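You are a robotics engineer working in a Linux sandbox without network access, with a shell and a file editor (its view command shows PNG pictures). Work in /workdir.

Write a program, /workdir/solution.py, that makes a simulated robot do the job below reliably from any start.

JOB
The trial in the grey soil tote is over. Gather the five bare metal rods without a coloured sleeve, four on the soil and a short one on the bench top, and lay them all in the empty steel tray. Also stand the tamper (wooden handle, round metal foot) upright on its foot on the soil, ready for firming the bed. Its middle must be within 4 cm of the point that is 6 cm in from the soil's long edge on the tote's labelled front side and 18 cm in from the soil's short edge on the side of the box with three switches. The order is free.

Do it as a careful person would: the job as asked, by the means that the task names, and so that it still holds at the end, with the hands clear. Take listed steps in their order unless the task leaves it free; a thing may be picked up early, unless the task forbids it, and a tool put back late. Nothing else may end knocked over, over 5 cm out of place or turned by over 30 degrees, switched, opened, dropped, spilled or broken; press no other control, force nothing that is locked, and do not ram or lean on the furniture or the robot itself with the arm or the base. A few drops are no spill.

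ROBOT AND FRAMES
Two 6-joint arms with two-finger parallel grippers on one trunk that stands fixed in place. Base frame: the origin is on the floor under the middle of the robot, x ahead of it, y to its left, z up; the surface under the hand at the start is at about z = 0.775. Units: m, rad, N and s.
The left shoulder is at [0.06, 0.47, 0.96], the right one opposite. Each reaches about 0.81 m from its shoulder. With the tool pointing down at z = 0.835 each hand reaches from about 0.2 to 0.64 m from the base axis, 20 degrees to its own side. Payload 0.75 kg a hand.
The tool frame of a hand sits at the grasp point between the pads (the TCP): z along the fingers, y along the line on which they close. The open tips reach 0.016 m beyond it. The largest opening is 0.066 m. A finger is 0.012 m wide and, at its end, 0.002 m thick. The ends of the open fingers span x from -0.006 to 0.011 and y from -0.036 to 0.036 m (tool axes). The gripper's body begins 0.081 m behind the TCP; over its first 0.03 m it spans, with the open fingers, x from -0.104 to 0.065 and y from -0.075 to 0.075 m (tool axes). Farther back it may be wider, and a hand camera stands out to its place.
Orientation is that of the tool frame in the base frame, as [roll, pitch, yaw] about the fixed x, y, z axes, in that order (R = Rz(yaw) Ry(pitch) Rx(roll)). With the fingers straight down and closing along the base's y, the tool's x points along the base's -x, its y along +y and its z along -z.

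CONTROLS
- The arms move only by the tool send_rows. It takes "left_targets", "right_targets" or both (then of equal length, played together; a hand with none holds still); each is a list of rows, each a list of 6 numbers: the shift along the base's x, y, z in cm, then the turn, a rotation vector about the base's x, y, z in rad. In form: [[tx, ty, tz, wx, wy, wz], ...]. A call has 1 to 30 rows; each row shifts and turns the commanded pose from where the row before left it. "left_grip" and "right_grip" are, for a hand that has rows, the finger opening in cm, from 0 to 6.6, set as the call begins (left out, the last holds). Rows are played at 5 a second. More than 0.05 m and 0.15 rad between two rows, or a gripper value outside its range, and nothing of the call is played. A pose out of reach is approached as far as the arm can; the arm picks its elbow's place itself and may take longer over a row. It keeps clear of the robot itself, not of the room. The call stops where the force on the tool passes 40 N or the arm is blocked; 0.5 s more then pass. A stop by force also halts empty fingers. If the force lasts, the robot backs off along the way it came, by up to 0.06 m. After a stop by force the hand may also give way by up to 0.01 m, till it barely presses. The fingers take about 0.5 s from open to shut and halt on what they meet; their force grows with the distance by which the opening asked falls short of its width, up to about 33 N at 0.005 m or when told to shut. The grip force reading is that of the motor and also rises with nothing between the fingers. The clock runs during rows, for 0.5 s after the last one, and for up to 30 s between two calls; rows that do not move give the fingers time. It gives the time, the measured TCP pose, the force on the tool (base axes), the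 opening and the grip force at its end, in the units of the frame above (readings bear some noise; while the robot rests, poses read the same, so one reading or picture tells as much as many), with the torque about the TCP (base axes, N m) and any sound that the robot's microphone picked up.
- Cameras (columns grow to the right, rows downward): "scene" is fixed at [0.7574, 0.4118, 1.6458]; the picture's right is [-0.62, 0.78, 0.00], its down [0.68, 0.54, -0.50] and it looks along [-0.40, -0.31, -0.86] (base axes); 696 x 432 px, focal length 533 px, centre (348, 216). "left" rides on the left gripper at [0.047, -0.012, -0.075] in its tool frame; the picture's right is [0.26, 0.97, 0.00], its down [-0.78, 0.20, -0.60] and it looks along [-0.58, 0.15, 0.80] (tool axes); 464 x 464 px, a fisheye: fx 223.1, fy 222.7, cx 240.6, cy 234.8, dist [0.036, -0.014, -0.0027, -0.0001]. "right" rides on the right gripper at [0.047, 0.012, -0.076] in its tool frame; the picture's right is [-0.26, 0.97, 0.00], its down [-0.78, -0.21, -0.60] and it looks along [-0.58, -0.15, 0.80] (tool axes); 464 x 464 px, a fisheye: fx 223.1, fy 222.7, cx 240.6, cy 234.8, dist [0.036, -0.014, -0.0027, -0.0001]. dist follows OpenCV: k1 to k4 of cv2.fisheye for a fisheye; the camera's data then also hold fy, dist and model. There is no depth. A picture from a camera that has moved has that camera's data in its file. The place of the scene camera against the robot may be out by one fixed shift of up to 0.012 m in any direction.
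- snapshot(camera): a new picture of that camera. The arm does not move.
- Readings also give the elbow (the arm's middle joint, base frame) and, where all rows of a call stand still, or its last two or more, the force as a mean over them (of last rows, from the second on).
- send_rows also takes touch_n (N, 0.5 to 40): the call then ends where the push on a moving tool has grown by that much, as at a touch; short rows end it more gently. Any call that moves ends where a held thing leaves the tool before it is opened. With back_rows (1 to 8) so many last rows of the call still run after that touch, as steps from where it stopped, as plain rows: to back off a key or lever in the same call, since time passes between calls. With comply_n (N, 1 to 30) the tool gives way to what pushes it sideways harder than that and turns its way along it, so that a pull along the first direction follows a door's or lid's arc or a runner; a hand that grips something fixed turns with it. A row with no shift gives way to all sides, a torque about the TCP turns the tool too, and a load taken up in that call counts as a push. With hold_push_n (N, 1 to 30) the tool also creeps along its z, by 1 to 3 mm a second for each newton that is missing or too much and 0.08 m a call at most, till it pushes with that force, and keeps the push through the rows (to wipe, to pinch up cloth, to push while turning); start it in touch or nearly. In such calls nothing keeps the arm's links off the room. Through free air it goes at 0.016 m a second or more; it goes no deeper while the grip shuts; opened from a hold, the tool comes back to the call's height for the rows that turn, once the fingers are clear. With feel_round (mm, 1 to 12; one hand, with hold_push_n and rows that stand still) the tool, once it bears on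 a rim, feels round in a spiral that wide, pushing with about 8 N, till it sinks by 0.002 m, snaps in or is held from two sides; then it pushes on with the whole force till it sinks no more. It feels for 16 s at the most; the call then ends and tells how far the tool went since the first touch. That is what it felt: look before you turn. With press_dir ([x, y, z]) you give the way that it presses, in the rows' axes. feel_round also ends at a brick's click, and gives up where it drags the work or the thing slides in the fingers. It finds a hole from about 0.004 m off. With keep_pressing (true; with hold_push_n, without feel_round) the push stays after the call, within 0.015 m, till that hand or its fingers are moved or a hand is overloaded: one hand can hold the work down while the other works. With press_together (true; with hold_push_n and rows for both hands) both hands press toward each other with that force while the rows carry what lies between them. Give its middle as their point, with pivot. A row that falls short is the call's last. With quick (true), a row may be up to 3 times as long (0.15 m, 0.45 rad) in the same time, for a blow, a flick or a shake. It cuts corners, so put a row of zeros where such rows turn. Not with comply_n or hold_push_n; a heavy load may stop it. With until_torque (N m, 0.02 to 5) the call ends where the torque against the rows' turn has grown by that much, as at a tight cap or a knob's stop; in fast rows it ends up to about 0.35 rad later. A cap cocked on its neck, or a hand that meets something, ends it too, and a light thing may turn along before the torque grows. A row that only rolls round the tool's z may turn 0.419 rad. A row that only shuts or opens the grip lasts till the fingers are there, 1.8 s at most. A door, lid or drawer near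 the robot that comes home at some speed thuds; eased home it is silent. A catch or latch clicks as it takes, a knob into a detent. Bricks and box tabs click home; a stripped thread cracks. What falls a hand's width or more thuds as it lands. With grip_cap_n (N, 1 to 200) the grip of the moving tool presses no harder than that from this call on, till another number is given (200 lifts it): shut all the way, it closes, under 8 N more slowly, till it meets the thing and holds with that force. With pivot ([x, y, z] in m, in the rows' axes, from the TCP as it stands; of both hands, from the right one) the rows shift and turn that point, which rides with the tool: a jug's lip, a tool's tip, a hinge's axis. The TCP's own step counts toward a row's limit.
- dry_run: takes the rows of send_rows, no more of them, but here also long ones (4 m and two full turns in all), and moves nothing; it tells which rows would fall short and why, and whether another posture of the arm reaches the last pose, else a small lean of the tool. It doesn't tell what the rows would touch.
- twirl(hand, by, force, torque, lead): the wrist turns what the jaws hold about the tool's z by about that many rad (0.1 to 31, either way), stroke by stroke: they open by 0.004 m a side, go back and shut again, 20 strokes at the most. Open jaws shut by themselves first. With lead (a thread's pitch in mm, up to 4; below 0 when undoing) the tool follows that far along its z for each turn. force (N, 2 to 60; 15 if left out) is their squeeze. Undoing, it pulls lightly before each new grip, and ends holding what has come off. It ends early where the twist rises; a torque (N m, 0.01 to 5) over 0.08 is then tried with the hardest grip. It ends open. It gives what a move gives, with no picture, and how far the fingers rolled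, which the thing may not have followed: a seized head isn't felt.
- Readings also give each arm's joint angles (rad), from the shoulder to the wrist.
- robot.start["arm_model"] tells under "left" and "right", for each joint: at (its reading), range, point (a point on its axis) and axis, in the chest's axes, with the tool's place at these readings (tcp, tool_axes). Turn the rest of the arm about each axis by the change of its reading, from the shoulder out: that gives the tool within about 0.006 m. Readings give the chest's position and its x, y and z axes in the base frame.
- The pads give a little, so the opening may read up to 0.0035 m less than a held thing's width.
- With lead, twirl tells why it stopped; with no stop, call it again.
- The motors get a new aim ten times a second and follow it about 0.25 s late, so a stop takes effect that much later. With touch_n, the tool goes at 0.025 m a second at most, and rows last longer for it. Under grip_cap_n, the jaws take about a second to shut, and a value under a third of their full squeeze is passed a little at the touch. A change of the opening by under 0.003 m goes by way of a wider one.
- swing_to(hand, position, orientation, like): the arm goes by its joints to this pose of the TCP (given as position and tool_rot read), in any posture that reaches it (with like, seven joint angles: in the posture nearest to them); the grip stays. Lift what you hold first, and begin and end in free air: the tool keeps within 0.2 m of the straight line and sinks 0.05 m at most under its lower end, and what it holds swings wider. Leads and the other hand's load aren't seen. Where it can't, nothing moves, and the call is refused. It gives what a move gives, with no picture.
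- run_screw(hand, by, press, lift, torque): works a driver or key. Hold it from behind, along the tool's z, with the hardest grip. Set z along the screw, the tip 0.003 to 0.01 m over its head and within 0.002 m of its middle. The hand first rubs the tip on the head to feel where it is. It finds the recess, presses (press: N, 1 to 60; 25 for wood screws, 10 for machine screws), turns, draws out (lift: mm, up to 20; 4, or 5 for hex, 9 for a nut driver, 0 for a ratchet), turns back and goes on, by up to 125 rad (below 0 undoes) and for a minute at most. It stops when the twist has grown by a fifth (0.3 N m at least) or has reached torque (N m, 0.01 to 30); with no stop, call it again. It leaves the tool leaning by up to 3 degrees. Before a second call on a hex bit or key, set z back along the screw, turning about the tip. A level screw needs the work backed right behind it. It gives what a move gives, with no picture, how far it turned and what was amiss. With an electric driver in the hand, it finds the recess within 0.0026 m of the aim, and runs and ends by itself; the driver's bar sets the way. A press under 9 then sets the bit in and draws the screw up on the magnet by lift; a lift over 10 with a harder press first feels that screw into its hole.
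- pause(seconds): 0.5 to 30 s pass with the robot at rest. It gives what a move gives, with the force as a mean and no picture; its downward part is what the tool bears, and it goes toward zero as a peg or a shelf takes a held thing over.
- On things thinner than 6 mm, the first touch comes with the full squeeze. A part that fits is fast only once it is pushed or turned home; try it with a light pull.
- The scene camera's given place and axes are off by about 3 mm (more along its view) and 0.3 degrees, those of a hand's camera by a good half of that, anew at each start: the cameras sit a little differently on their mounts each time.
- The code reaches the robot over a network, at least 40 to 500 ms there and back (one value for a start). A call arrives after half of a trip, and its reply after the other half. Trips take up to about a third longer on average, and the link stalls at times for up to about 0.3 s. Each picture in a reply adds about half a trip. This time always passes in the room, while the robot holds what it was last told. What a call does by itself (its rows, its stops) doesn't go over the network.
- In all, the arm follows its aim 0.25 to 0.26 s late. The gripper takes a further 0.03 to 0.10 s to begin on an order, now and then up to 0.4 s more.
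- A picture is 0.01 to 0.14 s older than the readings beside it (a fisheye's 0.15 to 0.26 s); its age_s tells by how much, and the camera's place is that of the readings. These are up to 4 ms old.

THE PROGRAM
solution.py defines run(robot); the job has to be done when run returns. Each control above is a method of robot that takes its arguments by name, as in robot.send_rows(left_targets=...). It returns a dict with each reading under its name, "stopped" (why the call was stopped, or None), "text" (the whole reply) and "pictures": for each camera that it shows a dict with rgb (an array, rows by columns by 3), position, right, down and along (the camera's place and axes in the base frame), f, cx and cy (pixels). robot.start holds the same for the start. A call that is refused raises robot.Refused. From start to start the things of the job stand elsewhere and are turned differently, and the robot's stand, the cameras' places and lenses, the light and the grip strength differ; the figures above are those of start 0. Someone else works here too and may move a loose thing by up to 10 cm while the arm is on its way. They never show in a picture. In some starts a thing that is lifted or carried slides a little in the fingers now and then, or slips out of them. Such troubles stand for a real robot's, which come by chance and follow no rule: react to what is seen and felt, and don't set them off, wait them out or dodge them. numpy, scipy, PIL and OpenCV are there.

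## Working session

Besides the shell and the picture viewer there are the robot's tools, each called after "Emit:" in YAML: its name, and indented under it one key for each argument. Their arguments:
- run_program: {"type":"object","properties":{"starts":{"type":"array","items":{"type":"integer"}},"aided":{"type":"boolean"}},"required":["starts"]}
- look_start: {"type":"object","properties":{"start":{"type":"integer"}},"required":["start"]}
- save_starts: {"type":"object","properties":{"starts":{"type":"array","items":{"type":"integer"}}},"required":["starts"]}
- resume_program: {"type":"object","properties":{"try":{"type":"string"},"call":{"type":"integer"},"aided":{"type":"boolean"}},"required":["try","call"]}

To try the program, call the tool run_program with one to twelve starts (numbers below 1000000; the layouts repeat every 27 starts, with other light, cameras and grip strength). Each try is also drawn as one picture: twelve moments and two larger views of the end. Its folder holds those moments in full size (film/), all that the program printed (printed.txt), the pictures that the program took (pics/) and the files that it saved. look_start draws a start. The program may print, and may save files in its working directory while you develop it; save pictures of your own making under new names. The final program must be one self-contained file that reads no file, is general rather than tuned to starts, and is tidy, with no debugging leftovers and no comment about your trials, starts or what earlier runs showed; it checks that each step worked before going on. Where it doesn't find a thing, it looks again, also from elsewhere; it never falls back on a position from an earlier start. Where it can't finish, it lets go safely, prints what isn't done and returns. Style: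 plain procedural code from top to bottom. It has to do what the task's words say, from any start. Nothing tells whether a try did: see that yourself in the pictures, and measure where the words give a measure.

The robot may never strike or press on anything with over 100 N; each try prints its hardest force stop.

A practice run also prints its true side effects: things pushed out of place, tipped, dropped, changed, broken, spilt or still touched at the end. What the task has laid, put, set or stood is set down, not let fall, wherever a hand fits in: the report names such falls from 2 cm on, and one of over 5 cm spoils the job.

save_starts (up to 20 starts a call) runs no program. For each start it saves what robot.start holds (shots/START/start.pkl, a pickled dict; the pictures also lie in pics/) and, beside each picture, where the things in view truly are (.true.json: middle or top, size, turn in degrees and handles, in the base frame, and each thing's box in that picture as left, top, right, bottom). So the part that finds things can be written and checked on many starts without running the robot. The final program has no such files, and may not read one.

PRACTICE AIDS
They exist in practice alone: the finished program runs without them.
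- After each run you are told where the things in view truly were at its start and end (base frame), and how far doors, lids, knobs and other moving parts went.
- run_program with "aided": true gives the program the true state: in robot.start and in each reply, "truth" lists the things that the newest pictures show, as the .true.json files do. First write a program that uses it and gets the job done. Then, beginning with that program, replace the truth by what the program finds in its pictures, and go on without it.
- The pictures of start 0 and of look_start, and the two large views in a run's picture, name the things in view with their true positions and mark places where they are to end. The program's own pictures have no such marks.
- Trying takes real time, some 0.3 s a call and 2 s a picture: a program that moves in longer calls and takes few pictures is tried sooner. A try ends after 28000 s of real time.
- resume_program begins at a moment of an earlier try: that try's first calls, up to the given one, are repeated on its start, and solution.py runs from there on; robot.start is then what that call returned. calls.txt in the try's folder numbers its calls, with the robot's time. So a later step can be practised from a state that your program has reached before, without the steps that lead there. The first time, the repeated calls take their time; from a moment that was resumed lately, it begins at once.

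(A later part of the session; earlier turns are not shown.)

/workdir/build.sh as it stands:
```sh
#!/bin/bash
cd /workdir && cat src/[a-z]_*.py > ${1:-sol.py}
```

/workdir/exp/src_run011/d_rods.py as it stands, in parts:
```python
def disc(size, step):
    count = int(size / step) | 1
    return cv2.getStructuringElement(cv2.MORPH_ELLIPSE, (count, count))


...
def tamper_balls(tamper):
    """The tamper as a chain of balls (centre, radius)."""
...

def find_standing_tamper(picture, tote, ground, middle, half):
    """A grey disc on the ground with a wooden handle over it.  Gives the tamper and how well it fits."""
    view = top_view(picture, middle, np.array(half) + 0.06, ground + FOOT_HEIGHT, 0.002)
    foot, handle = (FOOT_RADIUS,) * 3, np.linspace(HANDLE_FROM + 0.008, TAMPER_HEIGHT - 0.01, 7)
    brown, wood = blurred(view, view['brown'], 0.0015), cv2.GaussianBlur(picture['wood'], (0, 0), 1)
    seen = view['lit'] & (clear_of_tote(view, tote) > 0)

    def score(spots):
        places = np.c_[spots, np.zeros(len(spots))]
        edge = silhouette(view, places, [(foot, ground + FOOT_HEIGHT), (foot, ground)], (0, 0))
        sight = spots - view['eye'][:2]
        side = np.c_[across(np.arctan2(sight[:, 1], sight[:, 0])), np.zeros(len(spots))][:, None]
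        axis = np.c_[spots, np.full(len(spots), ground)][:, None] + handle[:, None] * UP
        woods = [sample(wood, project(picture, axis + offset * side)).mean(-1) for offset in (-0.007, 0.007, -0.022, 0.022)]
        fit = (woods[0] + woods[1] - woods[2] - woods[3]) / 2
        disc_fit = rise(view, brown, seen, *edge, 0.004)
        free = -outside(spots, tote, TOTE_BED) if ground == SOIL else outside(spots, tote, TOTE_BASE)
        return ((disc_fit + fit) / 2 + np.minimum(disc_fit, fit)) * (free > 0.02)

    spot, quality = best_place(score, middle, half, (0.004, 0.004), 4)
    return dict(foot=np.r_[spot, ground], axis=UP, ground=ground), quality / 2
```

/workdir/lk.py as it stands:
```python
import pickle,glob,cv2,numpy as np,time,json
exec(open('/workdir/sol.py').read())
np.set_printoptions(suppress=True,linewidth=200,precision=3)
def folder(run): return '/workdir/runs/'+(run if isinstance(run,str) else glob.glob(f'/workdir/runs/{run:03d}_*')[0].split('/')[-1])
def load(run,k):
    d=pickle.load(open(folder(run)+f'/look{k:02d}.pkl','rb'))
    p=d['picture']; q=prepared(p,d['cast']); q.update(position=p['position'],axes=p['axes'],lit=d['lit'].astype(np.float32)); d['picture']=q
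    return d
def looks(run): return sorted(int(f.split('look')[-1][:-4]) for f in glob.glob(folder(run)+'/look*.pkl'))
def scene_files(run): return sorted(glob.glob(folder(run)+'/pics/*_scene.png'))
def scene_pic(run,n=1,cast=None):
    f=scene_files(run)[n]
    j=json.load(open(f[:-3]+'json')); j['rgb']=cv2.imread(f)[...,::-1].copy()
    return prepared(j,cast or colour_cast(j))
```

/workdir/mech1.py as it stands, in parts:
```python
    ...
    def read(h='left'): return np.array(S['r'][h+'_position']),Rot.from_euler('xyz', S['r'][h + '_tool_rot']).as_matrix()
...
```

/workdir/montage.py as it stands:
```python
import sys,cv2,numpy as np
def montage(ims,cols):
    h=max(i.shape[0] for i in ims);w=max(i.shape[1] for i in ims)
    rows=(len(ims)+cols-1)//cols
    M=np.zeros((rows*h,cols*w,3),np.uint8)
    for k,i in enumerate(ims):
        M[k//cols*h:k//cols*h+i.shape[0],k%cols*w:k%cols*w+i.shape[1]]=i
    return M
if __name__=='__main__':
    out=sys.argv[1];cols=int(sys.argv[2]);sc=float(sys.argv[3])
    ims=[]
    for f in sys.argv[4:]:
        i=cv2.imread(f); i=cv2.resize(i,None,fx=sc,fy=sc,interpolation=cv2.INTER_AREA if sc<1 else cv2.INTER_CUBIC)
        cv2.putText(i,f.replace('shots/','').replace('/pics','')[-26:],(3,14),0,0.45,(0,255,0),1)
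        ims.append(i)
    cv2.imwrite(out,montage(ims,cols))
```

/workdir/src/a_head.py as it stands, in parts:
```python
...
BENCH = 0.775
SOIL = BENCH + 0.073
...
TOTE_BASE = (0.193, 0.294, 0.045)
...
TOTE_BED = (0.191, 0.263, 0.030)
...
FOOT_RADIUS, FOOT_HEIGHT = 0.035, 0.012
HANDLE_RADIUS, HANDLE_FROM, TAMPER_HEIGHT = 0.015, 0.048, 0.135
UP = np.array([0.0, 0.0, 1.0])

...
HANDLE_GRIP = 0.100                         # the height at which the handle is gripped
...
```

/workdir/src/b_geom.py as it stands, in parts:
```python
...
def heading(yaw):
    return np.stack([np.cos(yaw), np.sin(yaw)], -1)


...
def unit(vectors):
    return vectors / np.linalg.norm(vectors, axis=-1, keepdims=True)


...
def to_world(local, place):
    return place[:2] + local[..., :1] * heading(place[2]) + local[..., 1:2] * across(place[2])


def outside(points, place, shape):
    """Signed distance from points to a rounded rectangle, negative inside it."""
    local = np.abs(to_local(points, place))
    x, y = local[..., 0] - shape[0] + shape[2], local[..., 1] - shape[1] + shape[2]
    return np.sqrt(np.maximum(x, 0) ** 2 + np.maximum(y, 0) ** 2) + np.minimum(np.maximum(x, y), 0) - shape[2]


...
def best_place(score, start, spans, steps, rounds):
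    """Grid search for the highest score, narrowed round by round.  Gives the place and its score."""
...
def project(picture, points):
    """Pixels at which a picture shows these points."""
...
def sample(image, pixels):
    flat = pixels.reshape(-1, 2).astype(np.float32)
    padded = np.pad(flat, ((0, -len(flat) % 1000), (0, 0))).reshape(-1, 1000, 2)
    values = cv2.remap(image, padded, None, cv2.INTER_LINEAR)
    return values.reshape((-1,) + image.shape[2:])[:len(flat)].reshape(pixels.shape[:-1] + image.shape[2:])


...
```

```bash
cd /workdir; python3 - <<'E'
p='/workdir/src/d_rods.py'; s=open(p).read()
a=s.index('def find_standing_tamper')
s=s[:a]+'''def tamper_places(places, ground, lying):
    """Feet and axes of tampers that stand or lie with the point at which they are gripped over these places."""
    slant = LYING_SLANT if lying else 0.0
    axes = np.c_[np.sin(slant) * heading(places[:, 2]), np.full(len(places), np.cos(slant))]
    grips = np.c_[places[:, :2], np.full(len(places), ground + (LYING_GRIP if lying else HANDLE_GRIP))]
    return grips - HANDLE_GRIP * axes, axes


def tamper_fit(picture, feet, axes):
    """How well a picture shows tampers with these feet and axes: a wooden handle on a grey disc."""
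    feet, axes = feet[:, None], axes[:, None]

    def look(name, points):
        return sample(picture[name], project(picture, points))

    handle = feet + np.linspace(HANDLE_FROM + 0.006, TAMPER_HEIGHT - 0.012, 7)[:, None] * axes
    side = unit(np.cross(axes, handle - picture['position']))
    ends = feet + np.array([HANDLE_FROM - 0.014, TAMPER_HEIGHT + 0.012])[:, None] * axes
    wooden = (sum(look('wood', handle + 0.008 * way * side) - look('wood', handle + 0.021 * way * side)
                  for way in (-1, 1)).mean(-1) / 2 - 0.15 * look('wood', ends).sum(-1))
    level, angles = unit(np.cross(axes, UP + [1e-6, 0, 0])), np.arange(0.1, 2 * np.pi, np.pi / 8)[:, None]
    spokes = np.cos(angles) * level + np.sin(angles) * np.cross(axes, level)
    rim = feet + FOOT_HEIGHT / 2 * axes + FOOT_RADIUS * spokes
    normals = unit(np.cross(np.cross(axes, spokes), rim - picture['position']))
    normals *= np.sign((normals * spokes).sum(-1, keepdims=True))
    rim += FOOT_HEIGHT / 2 * np.sign((normals * axes).sum(-1, keepdims=True)) * axes
    grey = (1 - look('brown', rim - 0.004 * normals)) * look('lit', rim - 0.004 * normals)
    return 0.55 * wooden + (grey * (0.1 + 0.35 * look('brown', rim + 0.004 * normals))).mean(-1)


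def find_tamper(picture, tote, ground, middle, half):
    """The tamper, standing or lying on this ground, and how well it fits the picture."""
    found = []
    for lying in (False, True):
        def score(places):
            feet, axes = tamper_places(places, ground, lying)
            inside = np.maximum(outside(feet, tote, TOTE_BED), outside(places, tote, TOTE_BED))
            beside = np.minimum(outside(feet, tote, TOTE_BASE), outside(places, tote, TOTE_BASE))
            likely = (inside < 0.01 if ground == SOIL else beside > -0.005)
            likely &= sample(picture['wood'], project(picture, feet + HANDLE_GRIP * axes)) > 0.2
            scores = np.zeros(len(places))
            if likely.any():
                scores[likely] = tamper_fit(picture, feet[likely], axes[likely])
            return scores

        place, quality = best_place(score, (*middle, 0), (*half, np.pi * lying), (0.006, 0.006, 0.2), 4)
        feet, axes = tamper_places(place[None], ground, lying)
        found.append(dict(foot=feet[0], axis=axes[0], ground=ground, lying=lying, quality=quality))
    return max(found, key=lambda tamper: tamper['quality'] - 0.03 * tamper['lying'])
'''
open(p,'w').write(s)
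p='/workdir/src/a_head.py'; s=open(p).read()
s=s.replace("UP = np.array","LYING_SLANT, LYING_GRIP = 1.73, 0.021     # a lying tamper: its axis from upright, its gripped point over the ground\nUP = np.array")
open(p,'w').write(s)
E
./build.sh; cat > t_tamper.py <<'E'
from lk import *
from tr import *
import sys
def areas(tote): return {SOIL:(tote[:2],(0.2,0.29)),BENCH:(to_world(np.array([-0.4,0.]),tote),(0.25,0.5))}
def show(tag,pic,tote,true):
    t0=time.time()
    f=[find_tamper(pic,tote,g,*a) for g,a in areas(tote).items()]
    b=max(f,key=lambda t:t['quality']); o=min(t['quality'] for t in f)
    mid=b['foot']+0.0675*b['axis']
    print(tag,'lying' if b['lying'] else 'stand','q%.2f other %.2f'%(b['quality'],o),'err',np.round(mid*1000-true[:3]).astype(int),'dir %.0f'%np.degrees(np.arctan2(b['axis'][1],b['axis'][0])) if b['lying'] else '','true',true[3:],'%.1fs'%(time.time()-t0))
if __name__=='__main__':
  for run in sys.argv[1:]:
    ks=looks(run); d=load(run,ks[-1]); tote=d['world']['tote']
    show(run+' scene first',scene_pic(run,1),tote,load(run,ks[0])['truth']['soil tamper'])
    show(run+' scene last ',scene_pic(run,-1),tote,d['truth']['soil tamper'])
    for k in ks[-9:]:
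        d=load(run,k)
        if not any(r>0.015 for c,r in d['load']): show('     look%d %s'%(k,'' if d['ok'] else 'NL'),d['picture'],tote,d['truth']['soil tamper'])
E
python3 t_tamper.py 011_start8 011_start10 011_start14 011_start16 011_start11
```

```text
011_start8 scene first stand q0.82 other 0.33 err [ -7 -20   0]  true [15.  0.] 0.4s
011_start8 scene last  lying q0.65 other 0.34 err [ 0 -7  0] dir -59 true [30. 99.] 0.3s
     look10  lying q0.66 other 0.40 err [-43 -52 -41] dir -135 true [15.  0.] 0.3s
     look11  lying q0.20 other 0.14 err [ 79 150 -41] dir -34 true [15.  0.] 0.2s
     look12  stand q0.78 other 0.11 err [ -6 -16   0]  true [15.  0.] 0.2s
     look13  lying q0.29 other 0.24 err [574  62  32] dir 63 true [15.  0.] 0.3s
     look14  stand q0.59 other 0.15 err [ -8 -13   0]  true [15.  0.] 0.2s
     look15  stand q0.78 other 0.11 err [ -7 -16   0]  true [15.  0.] 0.2s
     look16  stand q0.81 other 0.20 err [ -6 -10   0]  true [15.  0.] 0.4s
011_start10 scene first stand q0.70 other 0.34 err [-2  5  0]  true [180.   0.] 0.2s
011_start10 scene last  lying q0.36 other 0.24 err [342 337  73] dir -1 true [-179.   99.] 0.2s
     look14  lying q0.29 other 0.19 err [517  74  32] dir -116 true [180.   0.] 0.2s
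     look15  lying q0.30 other 0.21 err [236 310  32] dir 33 true [180.   0.] 0.2s
     look16  lying q0.51 other 0.41 err [  24 -170  -41] dir 80 true [180.   0.] 0.3s
     look17  stand q0.81 other 0.30 err [ 2 -2  0]  true [180.   0.] 0.3s
     look18  stand q0.83 other 0.31 err [44  2  0]  true [-179.    0.] 0.4s
     look19 NL stand q0.20 other 0.16 err [275 344  72]  true [179.   0.] 0.2s
     look20  stand q0.86 other 0.26 err [1 0 0]  true [179.   0.] 0.3s
011_start14 scene first stand q0.75 other 0.21 err [1 9 0]  true [-108.    0.] 0.2s
011_start14 scene last  lying q0.69 other 0.17 err [-1  9  7] dir 113 true [-90. 105.] 0.2s
     look10  lying q0.22 other 0.18 err [278 378 -41] dir 49 true [-108.    0.] 0.2s
     look11  lying q0.44 other 0.22 err [ 346 -240  -41] dir -163 true [-108.    0.] 0.3s
     look12  lying q0.34 other 0.23 err [ 266 -223  -41] dir -125 true [-108.    0.] 0.2s
     look13  lying q0.18 other 0.17 err [400 242  32] dir 52 true [-108.    0.] 0.1s
     look14  lying q0.42 other 0.23 err [ 332 -242  -41] dir -165 true [-108.    0.] 0.3s
     look15  stand q0.87 other 0.00 err [-33 -26   0]  true [-107.    0.] 0.3s
     look16  lying q0.40 other 0.23 err [ 283 -277  -42] dir -162 true [-110.    0.] 0.2s
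     look17  stand q0.84 other 0.24 err [2 7 0]  true [-110.    0.] 0.3s
     look18  lying q0.50 other 0.22 err [-4 39  7] dir 112 true [-90. 105.] 0.3s
011_start16 scene first stand q0.75 other 0.30 err [-5 -3  0]  true [-175.    0.] 0.3s
011_start16 scene last  lying q0.47 other 0.28 err [-1 -3  0] dir -97 true [166.  99.] 0.2s
     look19  lying q0.31 other 0.21 err [572 237  73] dir 0 true [166.  99.] 0.6s
     look20  lying q0.30 other 0.25 err [314 177   0] dir -74 true [166.  99.] 0.3s
     look21  lying q0.35 other 0.22 err [434 325  73] dir 53 true [166.  99.] 0.5s
     look22  lying q0.32 other 0.22 err [360 655   0] dir 66 true [166.  99.] 0.3s
     look23  lying q0.33 other 0.23 err [430 327  73] dir 47 true [166.  99.] 0.6s
     look24  lying q0.28 other 0.23 err [313 196   0] dir -76 true [166.  99.] 0.3s
     look25  stand q0.46 other 0.25 err [427 339 114]  true [166.  99.] 0.4s
     look26  lying q0.36 other 0.20 err [564 216  73] dir -6 true [166.  99.] 0.6s
     look27  lying q0.36 other 0.09 err [592  77  73] dir -37 true [166.  99.] 0.6s
011_start11 scene first stand q0.84 other 0.21 err [-15 -23   0]  true [-1.  0.] 0.2s
011_start11 scene last  stand q0.92 other 0.65 err [ -8 -12   2]  true [43.  0.] 0.2s
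     look20  lying q0.42 other 0.25 err [449 210  32] dir -7 true [-1.  0.] 0.3s
     look21  stand q0.74 other 0.21 err [ -7 -17   0]  true [-1.  0.] 0.4s
     look23  lying q0.28 other 0.25 err [ -78 -541 -113] dir -142 true [43.  0.] 0.3s
     look24  stand q0.72 other 0.17 err [ -8 -10   2]  true [43.  0.] 0.5s
     look25  stand q0.48 other 0.27 err [157 134   2]  true [43.  0.] 0.3s
     look26  lying q0.34 other 0.24 err [ -47  209 -113] dir 43 true [43.  0.] 0.2s
     look27 NL stand q0.73 other 0.14 err [-23  20   2]  true [43.  0.] 0.4s
     look28 NL stand q0.69 other 0.15 err [-18  21   2]  true [43.  0.] 0.6s
```

```bash
cd /workdir; cat > t4.py <<'E'
from t_tamper import *
from montage import montage
def draw(pic,t):
    im=np.hstack([pic['rgb'][...,::-1],np.dstack([255*pic['wood'],128*(1-pic['brown'])*pic['lit'],255*pic['wood']]).astype(np.uint8)]).copy()
    for c,r in tamper_balls(t): cv2.circle(im,tuple(int(v) for v in project(pic,c)),1,(0,255,0),-1)
    return cv2.resize(im,(760,int(760*im.shape[0]/im.shape[1])),interpolation=cv2.INTER_AREA)
ims=[]
for run,k in (('011_start16',None),('011_start10',None),('011_start8',10),('011_start10',16),('011_start14',11),('011_start16',25)):
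    d=load(run,k or 1); tote=d['world']['tote']; pic=d['picture'] if k else scene_pic(run,-1)
    t=max([find_tamper(pic,tote,g,*a) for g,a in areas(tote).items()],key=lambda t:t['quality'])
    ims.append(draw(pic,t))
cv2.imwrite('v/tam.png',montage(ims,2))
E
python3 t4.py
```

```text
(no output)
```

View /workdir/v/tam.png

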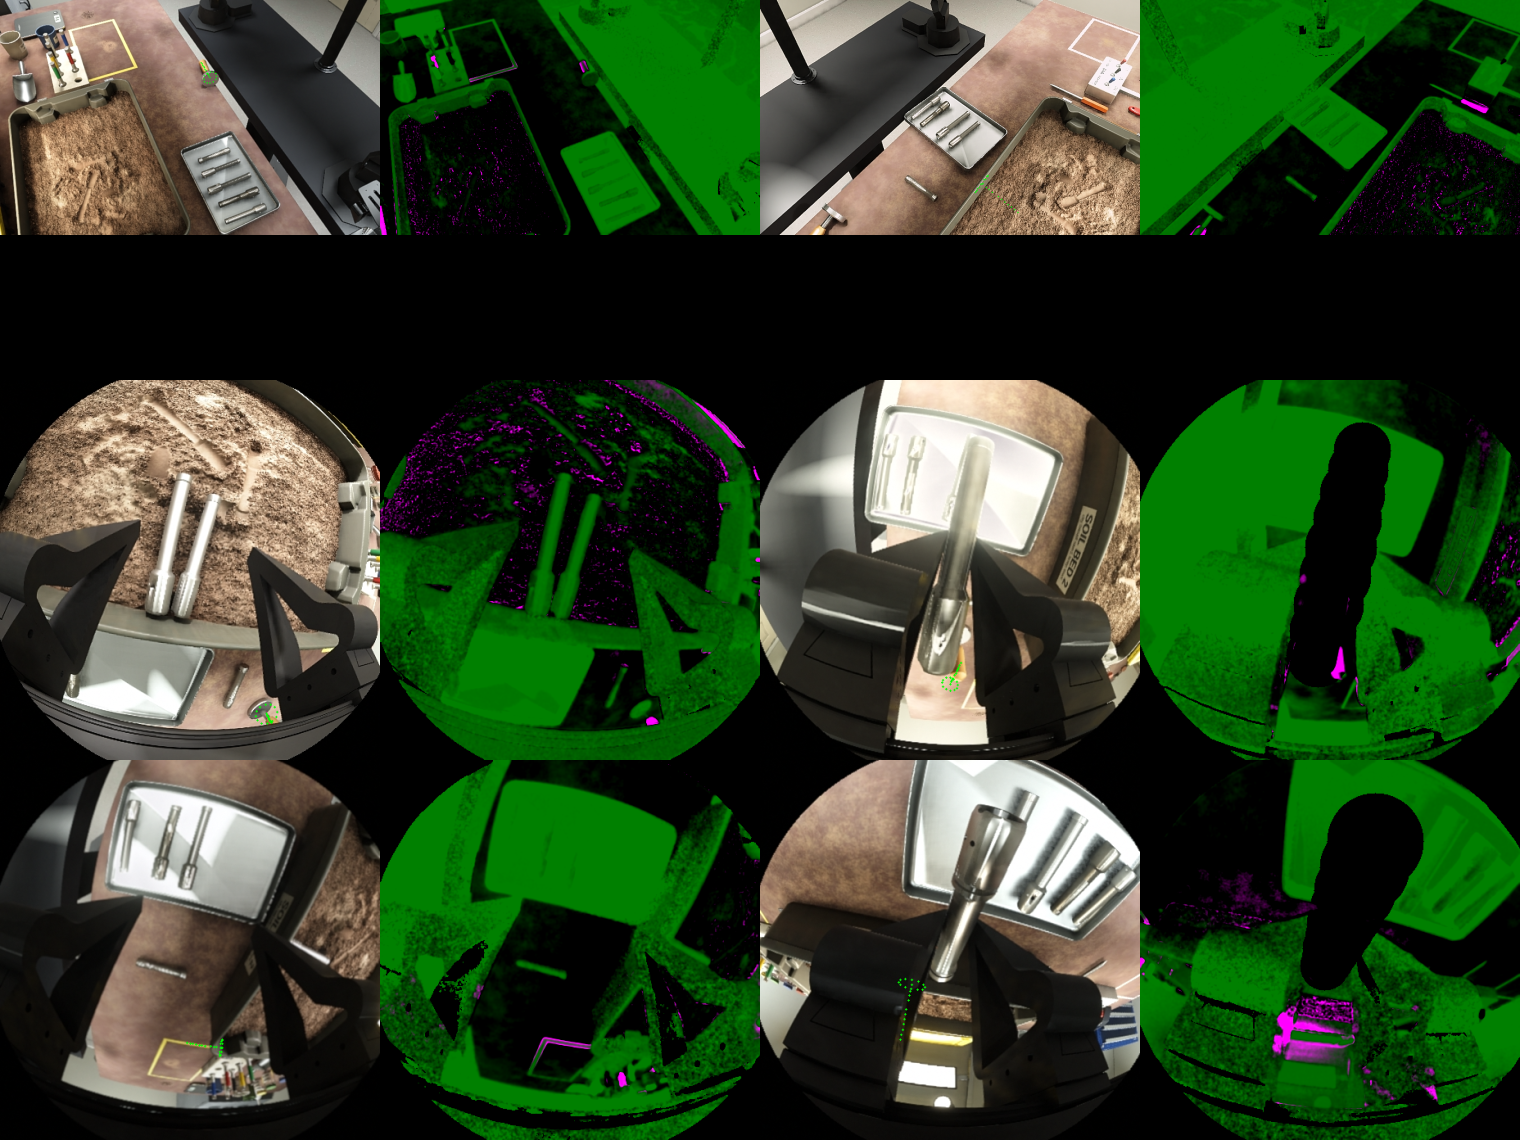

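```bash
cd /workdir && ls -la . src exp && wc -l src/*.py && cat build.sh && cat src/a_head.py src/b_geom.py
```

```text
.:
total 256
drwxr-xr-x  9 agent agent  4096 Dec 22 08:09 .
drwxr-xr-x 22 root  root   4096 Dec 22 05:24 ..
-rwxr-xr-x  1 agent agent    61 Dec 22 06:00 build.sh
drwxr-xr-x  3 agent agent  4096 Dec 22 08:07 exp
-rw-r--r--  1 agent agent   845 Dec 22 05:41 geo.py
-rw-r--r--  1 agent agent   649 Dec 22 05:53 kin.py
-rw-r--r--  1 agent agent   879 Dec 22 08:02 lk.py
-rw-r--r--  1 agent agent  9630 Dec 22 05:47 mech1.py
-rw-r--r--  1 agent agent   711 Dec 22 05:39 montage.py
-rw-r--r--  1 agent agent  1574 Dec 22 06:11 o1
-rw-r--r--  1 agent agent  1454 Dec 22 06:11 o2
drwxr-xr-x  2 agent agent  4096 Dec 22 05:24 pics
-rw-r--r--  1 agent agent  4014 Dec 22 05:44 reg0.py
drwxr-xr-x 25 agent agent  4096 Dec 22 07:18 runs
drwxr-xr-x 42 agent agent  4096 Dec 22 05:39 shots
-rw-r--r--  1 agent agent 60983 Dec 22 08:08 sol.py
-rw-r--r--  1 agent agent 57204 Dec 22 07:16 solution.py
drwxr-xr-x  2 agent agent  4096 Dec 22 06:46 src
drwxr-xr-x  3 agent agent  4096 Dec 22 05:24 start0
-rw-r--r--  1 agent agent  1406 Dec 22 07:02 t1.py
-rw-r--r--  1 agent agent   537 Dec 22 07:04 t2.py
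-rw-r--r--  1 agent agent   316 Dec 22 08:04 t3.py
-rw-r--r--  1 agent agent   803 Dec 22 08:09 t4.py
-rw-r--r--  1 agent agent  1969 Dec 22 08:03 t_err.py
-rw-r--r--  1 agent agent  1810 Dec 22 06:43 t_plan.py
-rw-r--r--  1 agent agent  1296 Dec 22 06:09 t_scene.py
-rw-r--r--  1 agent agent   846 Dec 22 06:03 t_shape.py
-rw-r--r--  1 agent agent  1240 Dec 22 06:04 t_shape2.py
-rw-r--r--  1 agent agent  1101 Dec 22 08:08 t_tamper.py
-rw-r--r--  1 agent agent   856 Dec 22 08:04 t_traydata.py
-rw-r--r--  1 agent agent   745 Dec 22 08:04 t_trayview.py
-rw-r--r--  1 agent agent   482 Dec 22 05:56 tau.py
-rw-r--r--  1 agent agent   319 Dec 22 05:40 tr.py
-rw-r--r--  1 agent agent   640 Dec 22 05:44 truecam.py
drwxr-xr-x  2 agent agent  4096 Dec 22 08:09 v

exp:
total 24
drwxr-xr-x 3 agent agent 4096 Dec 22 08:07 .
drwxr-xr-x 9 agent agent 4096 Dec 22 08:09 ..
-rw-r--r-- 1 agent agent 4173 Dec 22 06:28 mech_job.py
-rw-r--r-- 1 agent agent 1824 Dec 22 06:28 probe_job.py
drwxr-xr-x 2 agent agent 4096 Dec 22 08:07 src_run011

src:
total 88
drwxr-xr-x 2 agent agent  4096 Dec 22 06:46 .
drwxr-xr-x 9 agent agent  4096 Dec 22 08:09 ..
-rw-r--r-- 1 agent agent  2889 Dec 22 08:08 a_head.py
-rw-r--r-- 1 agent agent  7361 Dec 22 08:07 b_geom.py
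-rw-r--r-- 1 agent agent  4541 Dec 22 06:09 c_find.py
-rw-r--r-- 1 agent agent  9205 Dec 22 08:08 d_rods.py
-rw-r--r-- 1 agent agent  4298 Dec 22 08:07 e_register.py
-rw-r--r-- 1 agent agent  9074 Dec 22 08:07 f_arm.py
-rw-r--r-- 1 agent agent 10184 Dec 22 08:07 g_plan.py
-rw-r--r-- 1 agent agent 10787 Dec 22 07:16 h_job.py
-rw-r--r-- 1 agent agent  2644 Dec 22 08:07 x_dev.py
   52 src/a_head.py
  152 src/b_geom.py
   88 src/c_find.py
  157 src/d_rods.py
   73 src/e_register.py
  183 src/f_arm.py
  197 src/g_plan.py
  241 src/h_job.py
   31 src/x_dev.py
 1174 total
#!/bin/bash
cd /workdir && cat src/[a-z]_*.py > ${1:-sol.py}
"""Gather the bare rods into the steel tray and stand the tamper on the soil."""
import time

import cv2
import numpy as np
from scipy.optimize import least_squares
from scipy.spatial.transform import Rotation

# Sizes of the things (m).  A rounded rectangle is (half length, half width, corner radius).
BENCH = 0.775
SOIL = BENCH + 0.073
SOIL_GRAIN = SOIL - 0.004            # the height at which the soil's texture shows
RIM = BENCH + 0.122
TOTE_RIM = (0.200, 0.300, 0.045)     # the tote's x runs from its labelled front to its back
TOTE_BASE = (0.193, 0.294, 0.045)
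TOTE_MOUTH = (0.192, 0.270, 0.030)
TOTE_BED = (0.191, 0.263, 0.030)
SOIL_EDGES = (0.195, 0.295)
TAMPER_GOAL = np.array([0.06 - SOIL_EDGES[0], SOIL_EDGES[1] - 0.18])     # in the tote's frame
TRAY_FLOOR = BENCH + 0.003
TRAY_TOP = BENCH + 0.025
TRAY_RIM = (0.150, 0.100, 0.020)
TRAY_BASE = (0.146, 0.096, 0.018)
ROD_COUNT = 5
ROD_AXIS = 0.010                     # a lying rod's axis above what it lies on
SHAFT = 0.0085
FOOT_RADIUS, FOOT_HEIGHT = 0.035, 0.012
HANDLE_RADIUS, HANDLE_FROM, TAMPER_HEIGHT = 0.015, 0.048, 0.135
LYING_SLANT, LYING_GRIP = 1.73, 0.021     # a lying tamper: its axis from upright, its gripped point over the ground
UP = np.array([0.0, 0.0, 1.0])

# The robot.  A pose is (x, y, z, yaw, roll, pitch) of the TCP: with all angles zero the fingers point down and close
# along y; pitch tips them toward the heading yaw and roll leans them about that heading.
SHOULDER = {'left': np.array([0.06, 0.47, 0.96]), 'right': np.array([0.06, -0.47, 0.96])}
UPPER_ARM, FOREARM, HAND_LENGTH = 0.306, 0.300, 0.200
EASY_REACH, FULL_REACH = 0.565, 0.596       # shoulder to wrist
PARKED = {'left': np.array([0.27, 0.58, 1.08, 0, 0, 0]), 'right': np.array([0.27, -0.55, 1.08, 0, 0, 0])}
WIDE_OPEN, ROD_OPENING = 0.066, 0.029
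PAD = np.array([0.005, 0.0, 0.007])         # where a rod's axis lies between the pads, in tool axes
HANDLE_PAD = np.array([0.003, 0.0, -0.004])  # and where the tamper's handle does
HANDLE_GRIP = 0.100                         # the height at which the handle is gripped
HEADROOM = 0.04
PICTURE_AGE = 0.26                          # s by which a hand camera's picture may lag
STILL = [0.0] * 6
FORBIDDEN = 20                              # the cost of a pose that must not be used

# The hand's outlines (x, z) in tool axes: a finger, then the body's parts, each with its half width in y.
FINGER = ((-0.004, 0.016), (0.011, 0.016), (0.028, -0.045), (0.02, -0.081), (-0.02, -0.081), (-0.026, -0.045))
HAND_PARTS = ((((0.055, -0.069), (0.065, -0.083), (0.049, -0.095), (0.039, -0.081)), 0.024),
              (((-0.022, -0.081), (0.022, -0.081), (0.022, -0.111), (-0.022, -0.111)), 0.075),
              (((-0.06, -0.103), (-0.1, -0.086), (-0.11, -0.11), (-0.07, -0.13), (-0.02, -0.125)), 0.024),
              (((-0.028, -0.111), (0.028, -0.111), (0.035, -0.23), (-0.035, -0.23)), 0.04))


# ---------------------------------------------------------------- geometry

def heading(yaw):
    return np.stack([np.cos(yaw), np.sin(yaw)], -1)


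def across(yaw):
    return np.stack([-np.sin(yaw), np.cos(yaw)], -1)


def unit(vectors):
    return vectors / np.linalg.norm(vectors, axis=-1, keepdims=True)


def wrap(angle, period=2 * np.pi):
    return (angle + period / 2) % period - period / 2


def to_local(points, place):
    """Coordinates of points in the frame of a place (x, y, yaw)."""
    x, y = points[..., 0] - place[0], points[..., 1] - place[1]
    return np.stack([x * np.cos(place[2]) + y * np.sin(place[2]), y * np.cos(place[2]) - x * np.sin(place[2])], -1)


def to_world(local, place):
    return place[:2] + local[..., :1] * heading(place[2]) + local[..., 1:2] * across(place[2])


def outside(points, place, shape):
    """Signed distance from points to a rounded rectangle, negative inside it."""
    local = np.abs(to_local(points, place))
    x, y = local[..., 0] - shape[0] + shape[2], local[..., 1] - shape[1] + shape[2]
    return np.sqrt(np.maximum(x, 0) ** 2 + np.maximum(y, 0) ** 2) + np.minimum(np.maximum(x, y), 0) - shape[2]


def outline(shape, per_side):
    """Points and outward normals round a rounded rectangle."""
    core = np.array(shape[:2]) - shape[2]
    corners = core * np.array([[1, -1], [1, 1], [-1, 1], [-1, -1], [1, -1]])
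    points, angles = [], []
    for side in range(4):
        count = per_side[side % 2]
        share = (np.arange(count)[:, None] + 0.5) / max(count, 1)
        points += list(corners[side] + share * (corners[side + 1] - corners[side])) + [corners[side + 1]] * 4
        angles += [side * np.pi / 2] * count + list((side + np.arange(0.125, 1, 0.25)) * np.pi / 2)
    normals = heading(np.array(angles))
    return np.array(points) + shape[2] * normals, normals


def best_place(score, start, spans, steps, rounds):
    """Grid search for the highest score, narrowed round by round.  Gives the place and its score."""
    best, spans, steps = np.array(start, float), np.array(spans, float), np.array(steps, float)
    for _ in range(rounds):
        axes = [mid + step * np.arange(-round(span / step), round(span / step) + 1)
                for mid, span, step in zip(best, spans, steps)]
        places = np.stack(np.meshgrid(*axes, indexing='ij'), -1).reshape(-1, len(best))
        scores = np.concatenate([score(places[k:k + 4000]) for k in range(0, len(places), 4000)])
        best = places[np.argmax(scores)]
        spans, steps = np.minimum(spans, 1.5 * steps), steps / 2
    return best, scores.max()


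# ---------------------------------------------------------------- pictures

def project(picture, points):
    """Pixels at which a picture shows these points."""
    local = (points - picture['position']) @ picture['axes'].T
    radius = np.hypot(local[..., 0], local[..., 1]) + 1e-9
    if picture.get('model') == 'fisheye':
        angle = np.arctan2(radius, local[..., 2])
        scale = angle * np.polyval(np.r_[picture['dist'][::-1], 1], angle ** 2) / radius
    else:
        scale = 1 / np.maximum(local[..., 2], 1e-3)
    focal = np.array([picture['f'], picture.get('fy', picture['f'])])
    return (np.array([picture['cx'], picture['cy']]) + focal * local[..., :2] * scale[..., None]).astype(np.float32)


def sample(image, pixels):
    flat = pixels.reshape(-1, 2).astype(np.float32)
    padded = np.pad(flat, ((0, -len(flat) % 1000), (0, 0))).reshape(-1, 1000, 2)
    values = cv2.remap(image, padded, None, cv2.INTER_LINEAR)
    return values.reshape((-1,) + image.shape[2:])[:len(flat)].reshape(pixels.shape[:-1] + image.shape[2:])


def colour_cast(picture):
    """The redness that grey things and brown things (bench, soil) have in this camera."""
    rgb = cv2.GaussianBlur(picture['rgb'].astype(np.float32), (0, 0), 0.8)
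    lit = rgb[(rgb[..., 1] > 45) & (rgb[..., 1] < 220)]
    red = np.clip((lit[:, 0] - lit[:, 1]) / (lit[:, 0] + lit[:, 1] + 10), -0.12, 0.2)
    grey, brown = np.percentile(red, [5, 95])
    for _ in range(10):
        split = (grey + brown) / 2
        grey, brown = np.median(red[red < split]), np.median(red[red >= split])
    yellow = (lit[:, 1] - lit[:, 2]) / (lit[:, 1] + lit[:, 2] + 10)
    return grey, brown, np.median(yellow[red >= split])


def prepared(picture, cast):
    """A picture with its axes and its maps: brown, wood, lit (neither black nor off the picture) and log."""
    rgb = cv2.GaussianBlur(picture['rgb'].astype(np.float32), (0, 0), 0.7)
    red = (rgb[..., 0] - rgb[..., 1]) / (rgb[..., 0] + rgb[..., 1] + 10)
    yellow = (rgb[..., 1] - rgb[..., 2]) / (rgb[..., 1] + rgb[..., 2] + 10)
    brown = np.clip((red - cast[0]) / (cast[1] - cast[0]), 0, 1)
    wood = np.clip((yellow - cast[2] - 0.07) / 0.07, 0, 1) * np.clip(2 * brown - 0.6, 0, 1)
    return dict(picture, position=np.array(picture['position'], float),
                axes=np.array([picture['right'], picture['down'], picture['along']], float),
                brown=brown.astype(np.float32), wood=wood.astype(np.float32),
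                lit=(rgb.max(-1) > 8).astype(np.float32), log=np.log(picture['rgb'].astype(np.float32) + 12))


def behind_fingers(picture, points):
    """Which of these points a hand camera's own fingers hide."""
    eye, gap = picture['eye_in_hand'], picture['gap']
    sight = (points - picture['position']) @ picture['hand_axes']
    reach = (0.011 - eye[0]) / np.minimum(sight[..., 0], -1e-6)
    beside, depth = np.abs(eye[1] + reach * sight[..., 1]) - gap / 2, eye[2] + reach * sight[..., 2]
    outer = np.maximum(0.022 - 0.62 * beside, -0.018)
    return (depth < np.minimum(outer, 0.036 + 3 * beside)) & (beside > -0.018) | (depth < -0.07)


def top_view(picture, middle, half, z, step):
    """The picture as seen straight from above on the level plane at z."""
    xs, ys = [mid + np.arange(-span, span + step / 2, step) for mid, span in zip(middle, half)]
    points = np.stack(np.meshgrid(xs, ys, [z], indexing='ij'), -1)[:, :, 0]
    pixels = project(picture, points)
    view = {name: sample(picture[name], pixels) for name in ('brown', 'wood', 'lit', 'log')}
    view['lit'] = view['lit'] > 0.99
    if 'hand_axes' in picture:
        sight = picture['position'] - points
        view['lit'] &= ~behind_fingers(picture, points) & (sight[..., 2] > 0.35 * np.linalg.norm(sight, axis=-1))
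        view['lit'] &= np.linalg.norm(pixels - [picture['cx'], picture['cy']], axis=-1) < 1.05 * picture['f']
    return dict(view, points=points, origin=points[0, 0, :2], step=step, z=z, eye=picture['position'])


def at(view, image, points):
    return sample(image, ((points[..., :2] - view['origin']) / view['step'])[..., ::-1])


def slide(points, eye, z_from, z_to):
    """Where the lines of sight through points at one height pass another height."""
    return eye[:2] + (points[..., :2] - eye[:2]) * (eye[2] - z_to) / (eye[2] - z_from)


def clear_of_tote(view, tote):
    """For each point of a top view: by how much its line of sight misses the tote's walls."""
    def distance(z, shape):
        return outside(slide(view['points'], view['eye'], view['z'], z), tote, shape)
    if view['z'] > SOIL - 0.02:
        return -np.maximum(distance(RIM, TOTE_MOUTH), distance(SOIL, TOTE_BED))
    return np.minimum.reduce([distance(z, TOTE_RIM) for z in np.linspace(max(view['z'], BENCH), RIM, 4)])
```

```bash
cd /workdir && cat src/c_find.py
```

```text
# ---------------------------------------------------------------- finding things

def silhouette(view, places, rings, per_side, hole=False):
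    """Outline in a top view of a body spanned by rings (shape, z), for many places at once."""
    forward, sideways = heading(places[:, 2])[:, None], across(places[:, 2])[:, None]
    edge = None
    for shape, z in rings:
        local, normals = outline(shape, per_side)
        normals = normals[:, :1] * forward + normals[:, 1:] * sideways
        points = slide(places[:, None, :2] + local[:, :1] * forward + local[:, 1:] * sideways,
                       view['eye'], z, view['z'])
        if edge is not None:
            farther = ((points - edge) * normals).sum(-1, keepdims=True) > 0
            points = np.where(farther != hole, points, edge)
        edge = points
    return edge, normals


def rise(view, image, seen, points, normals, width):
    """Mean rise of an image across an outline, counted where both sides of it are seen."""
    signed = np.dstack([image, seen]).astype(np.float32)
    beyond, within = at(view, signed, points + width * normals), at(view, signed, points - width * normals)
    return ((beyond[..., 0] - within[..., 0]) * np.minimum(beyond[..., 1], within[..., 1]) ** 2).mean(-1)


def blurred(view, image, size):
    return cv2.GaussianBlur(image.astype(np.float32), (0, 0), size / view['step'])


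def find_tote(picture):
    """Place (x, y, yaw) of the tote, a grey band between the brown bench and the brown soil."""
    view = top_view(picture, (0.7, 0.1), (0.5, 0.75), RIM, 0.002)
    place, spans, steps = (0.75, 0.1, 0.0), (0.2, 0.36, 0.6), (0.012, 0.018, 0.05)
    for width, rounds in ((0.008, 2), (0.003, 3)):
        brown = blurred(view, view['brown'], width / 2)

        def score(places):
            outer = silhouette(view, places, [(TOTE_RIM, RIM), (TOTE_BASE, BENCH)], (18, 10))
            inner = silhouette(view, places, [(TOTE_MOUTH, RIM), (TOTE_BED, SOIL)], (18, 10), hole=True)
            return rise(view, brown, view['lit'], *outer, width) - rise(view, brown, view['lit'], *inner, width)

        place, quality = best_place(score, place, spans, steps, rounds)
        spans, steps = (0.012, 0.012, 0.04), (0.003, 0.003, 0.01)
    return place, quality


def find_bench_edge(picture, tote):
    """A place on the bench's front edge, with its x pointing across the bench."""
    front = to_world(np.array([-TOTE_RIM[0] - 0.35, 0.0]), tote)
    view = top_view(picture, front, (0.3, 0.7), BENCH, 0.003)
    brown, along = blurred(view, view['brown'], 0.003), np.linspace(-0.6, 0.6, 80)[:, None]

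    def score(lines):
        normals = heading(lines[:, 1])[:, None]
        return rise(view, brown, view['lit'], front + lines[:, :1, None] * normals + along * across(lines[:, 1])[:, None],
                    normals, 0.008)

    (offset, yaw), _ = best_place(score, (0, tote[2]), (0.2, 0.1), (0.004, 0.01), 2)
    return np.r_[front + offset * heading(yaw), yaw]


def find_tray(picture, tote, near=None):
    """Place (x, y, yaw of the long side) of the tray: grey on brown, with a sharp rim."""
    front = to_world(np.array([-TOTE_RIM[0] - 0.2, 0.0]), tote)
    view = top_view(picture, front if near is None else near[:2], (0.38, 0.7) if near is None else (0.22, 0.22),
                    TRAY_TOP, 0.002 if near is None else 0.001)
    seen = view['lit'] & (clear_of_tote(view, tote) > 0.002)
    light = view['log'].mean(-1)
    line = np.clip(4 * np.abs(blurred(view, light, 0.001) - blurred(view, light, 0.003)), 0, 0.5) * seen
    if near is None:
        place, spans, steps = (*front, 0.0), (0.16, 0.48, np.pi / 2), (0.01, 0.01, 0.08)
    else:
        place, spans, steps = near, (0.024, 0.024, 0.16), (0.004, 0.004, 0.04)
    for width, rounds in ((0.008, 2), (0.003, 4)):
        brown, rim = blurred(view, view['brown'], width / 2), blurred(view, line, width / 2)
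        filled = blurred(view, view['brown'] * seen, 0.01)

        def score(places):
            edge, normals = silhouette(view, places, [(TRAY_RIM, TRAY_TOP), (TRAY_BASE, BENCH)], (10, 16))
            top = silhouette(view, places, [(TRAY_RIM, TRAY_TOP)], (10, 16))[0] - 0.002 * normals
            return (rise(view, brown, seen, edge, normals, width) + at(view, rim, top).mean(-1)
                    - 0.5 * at(view, filled, top[:, ::3] - 0.035 * normals[:, ::3]).mean(-1))

        place, quality = best_place(score, place, spans, steps, rounds)
        spans, steps = (0.012, 0.012, 0.08), (0.003, 0.003, 0.02)
    return place, quality
```

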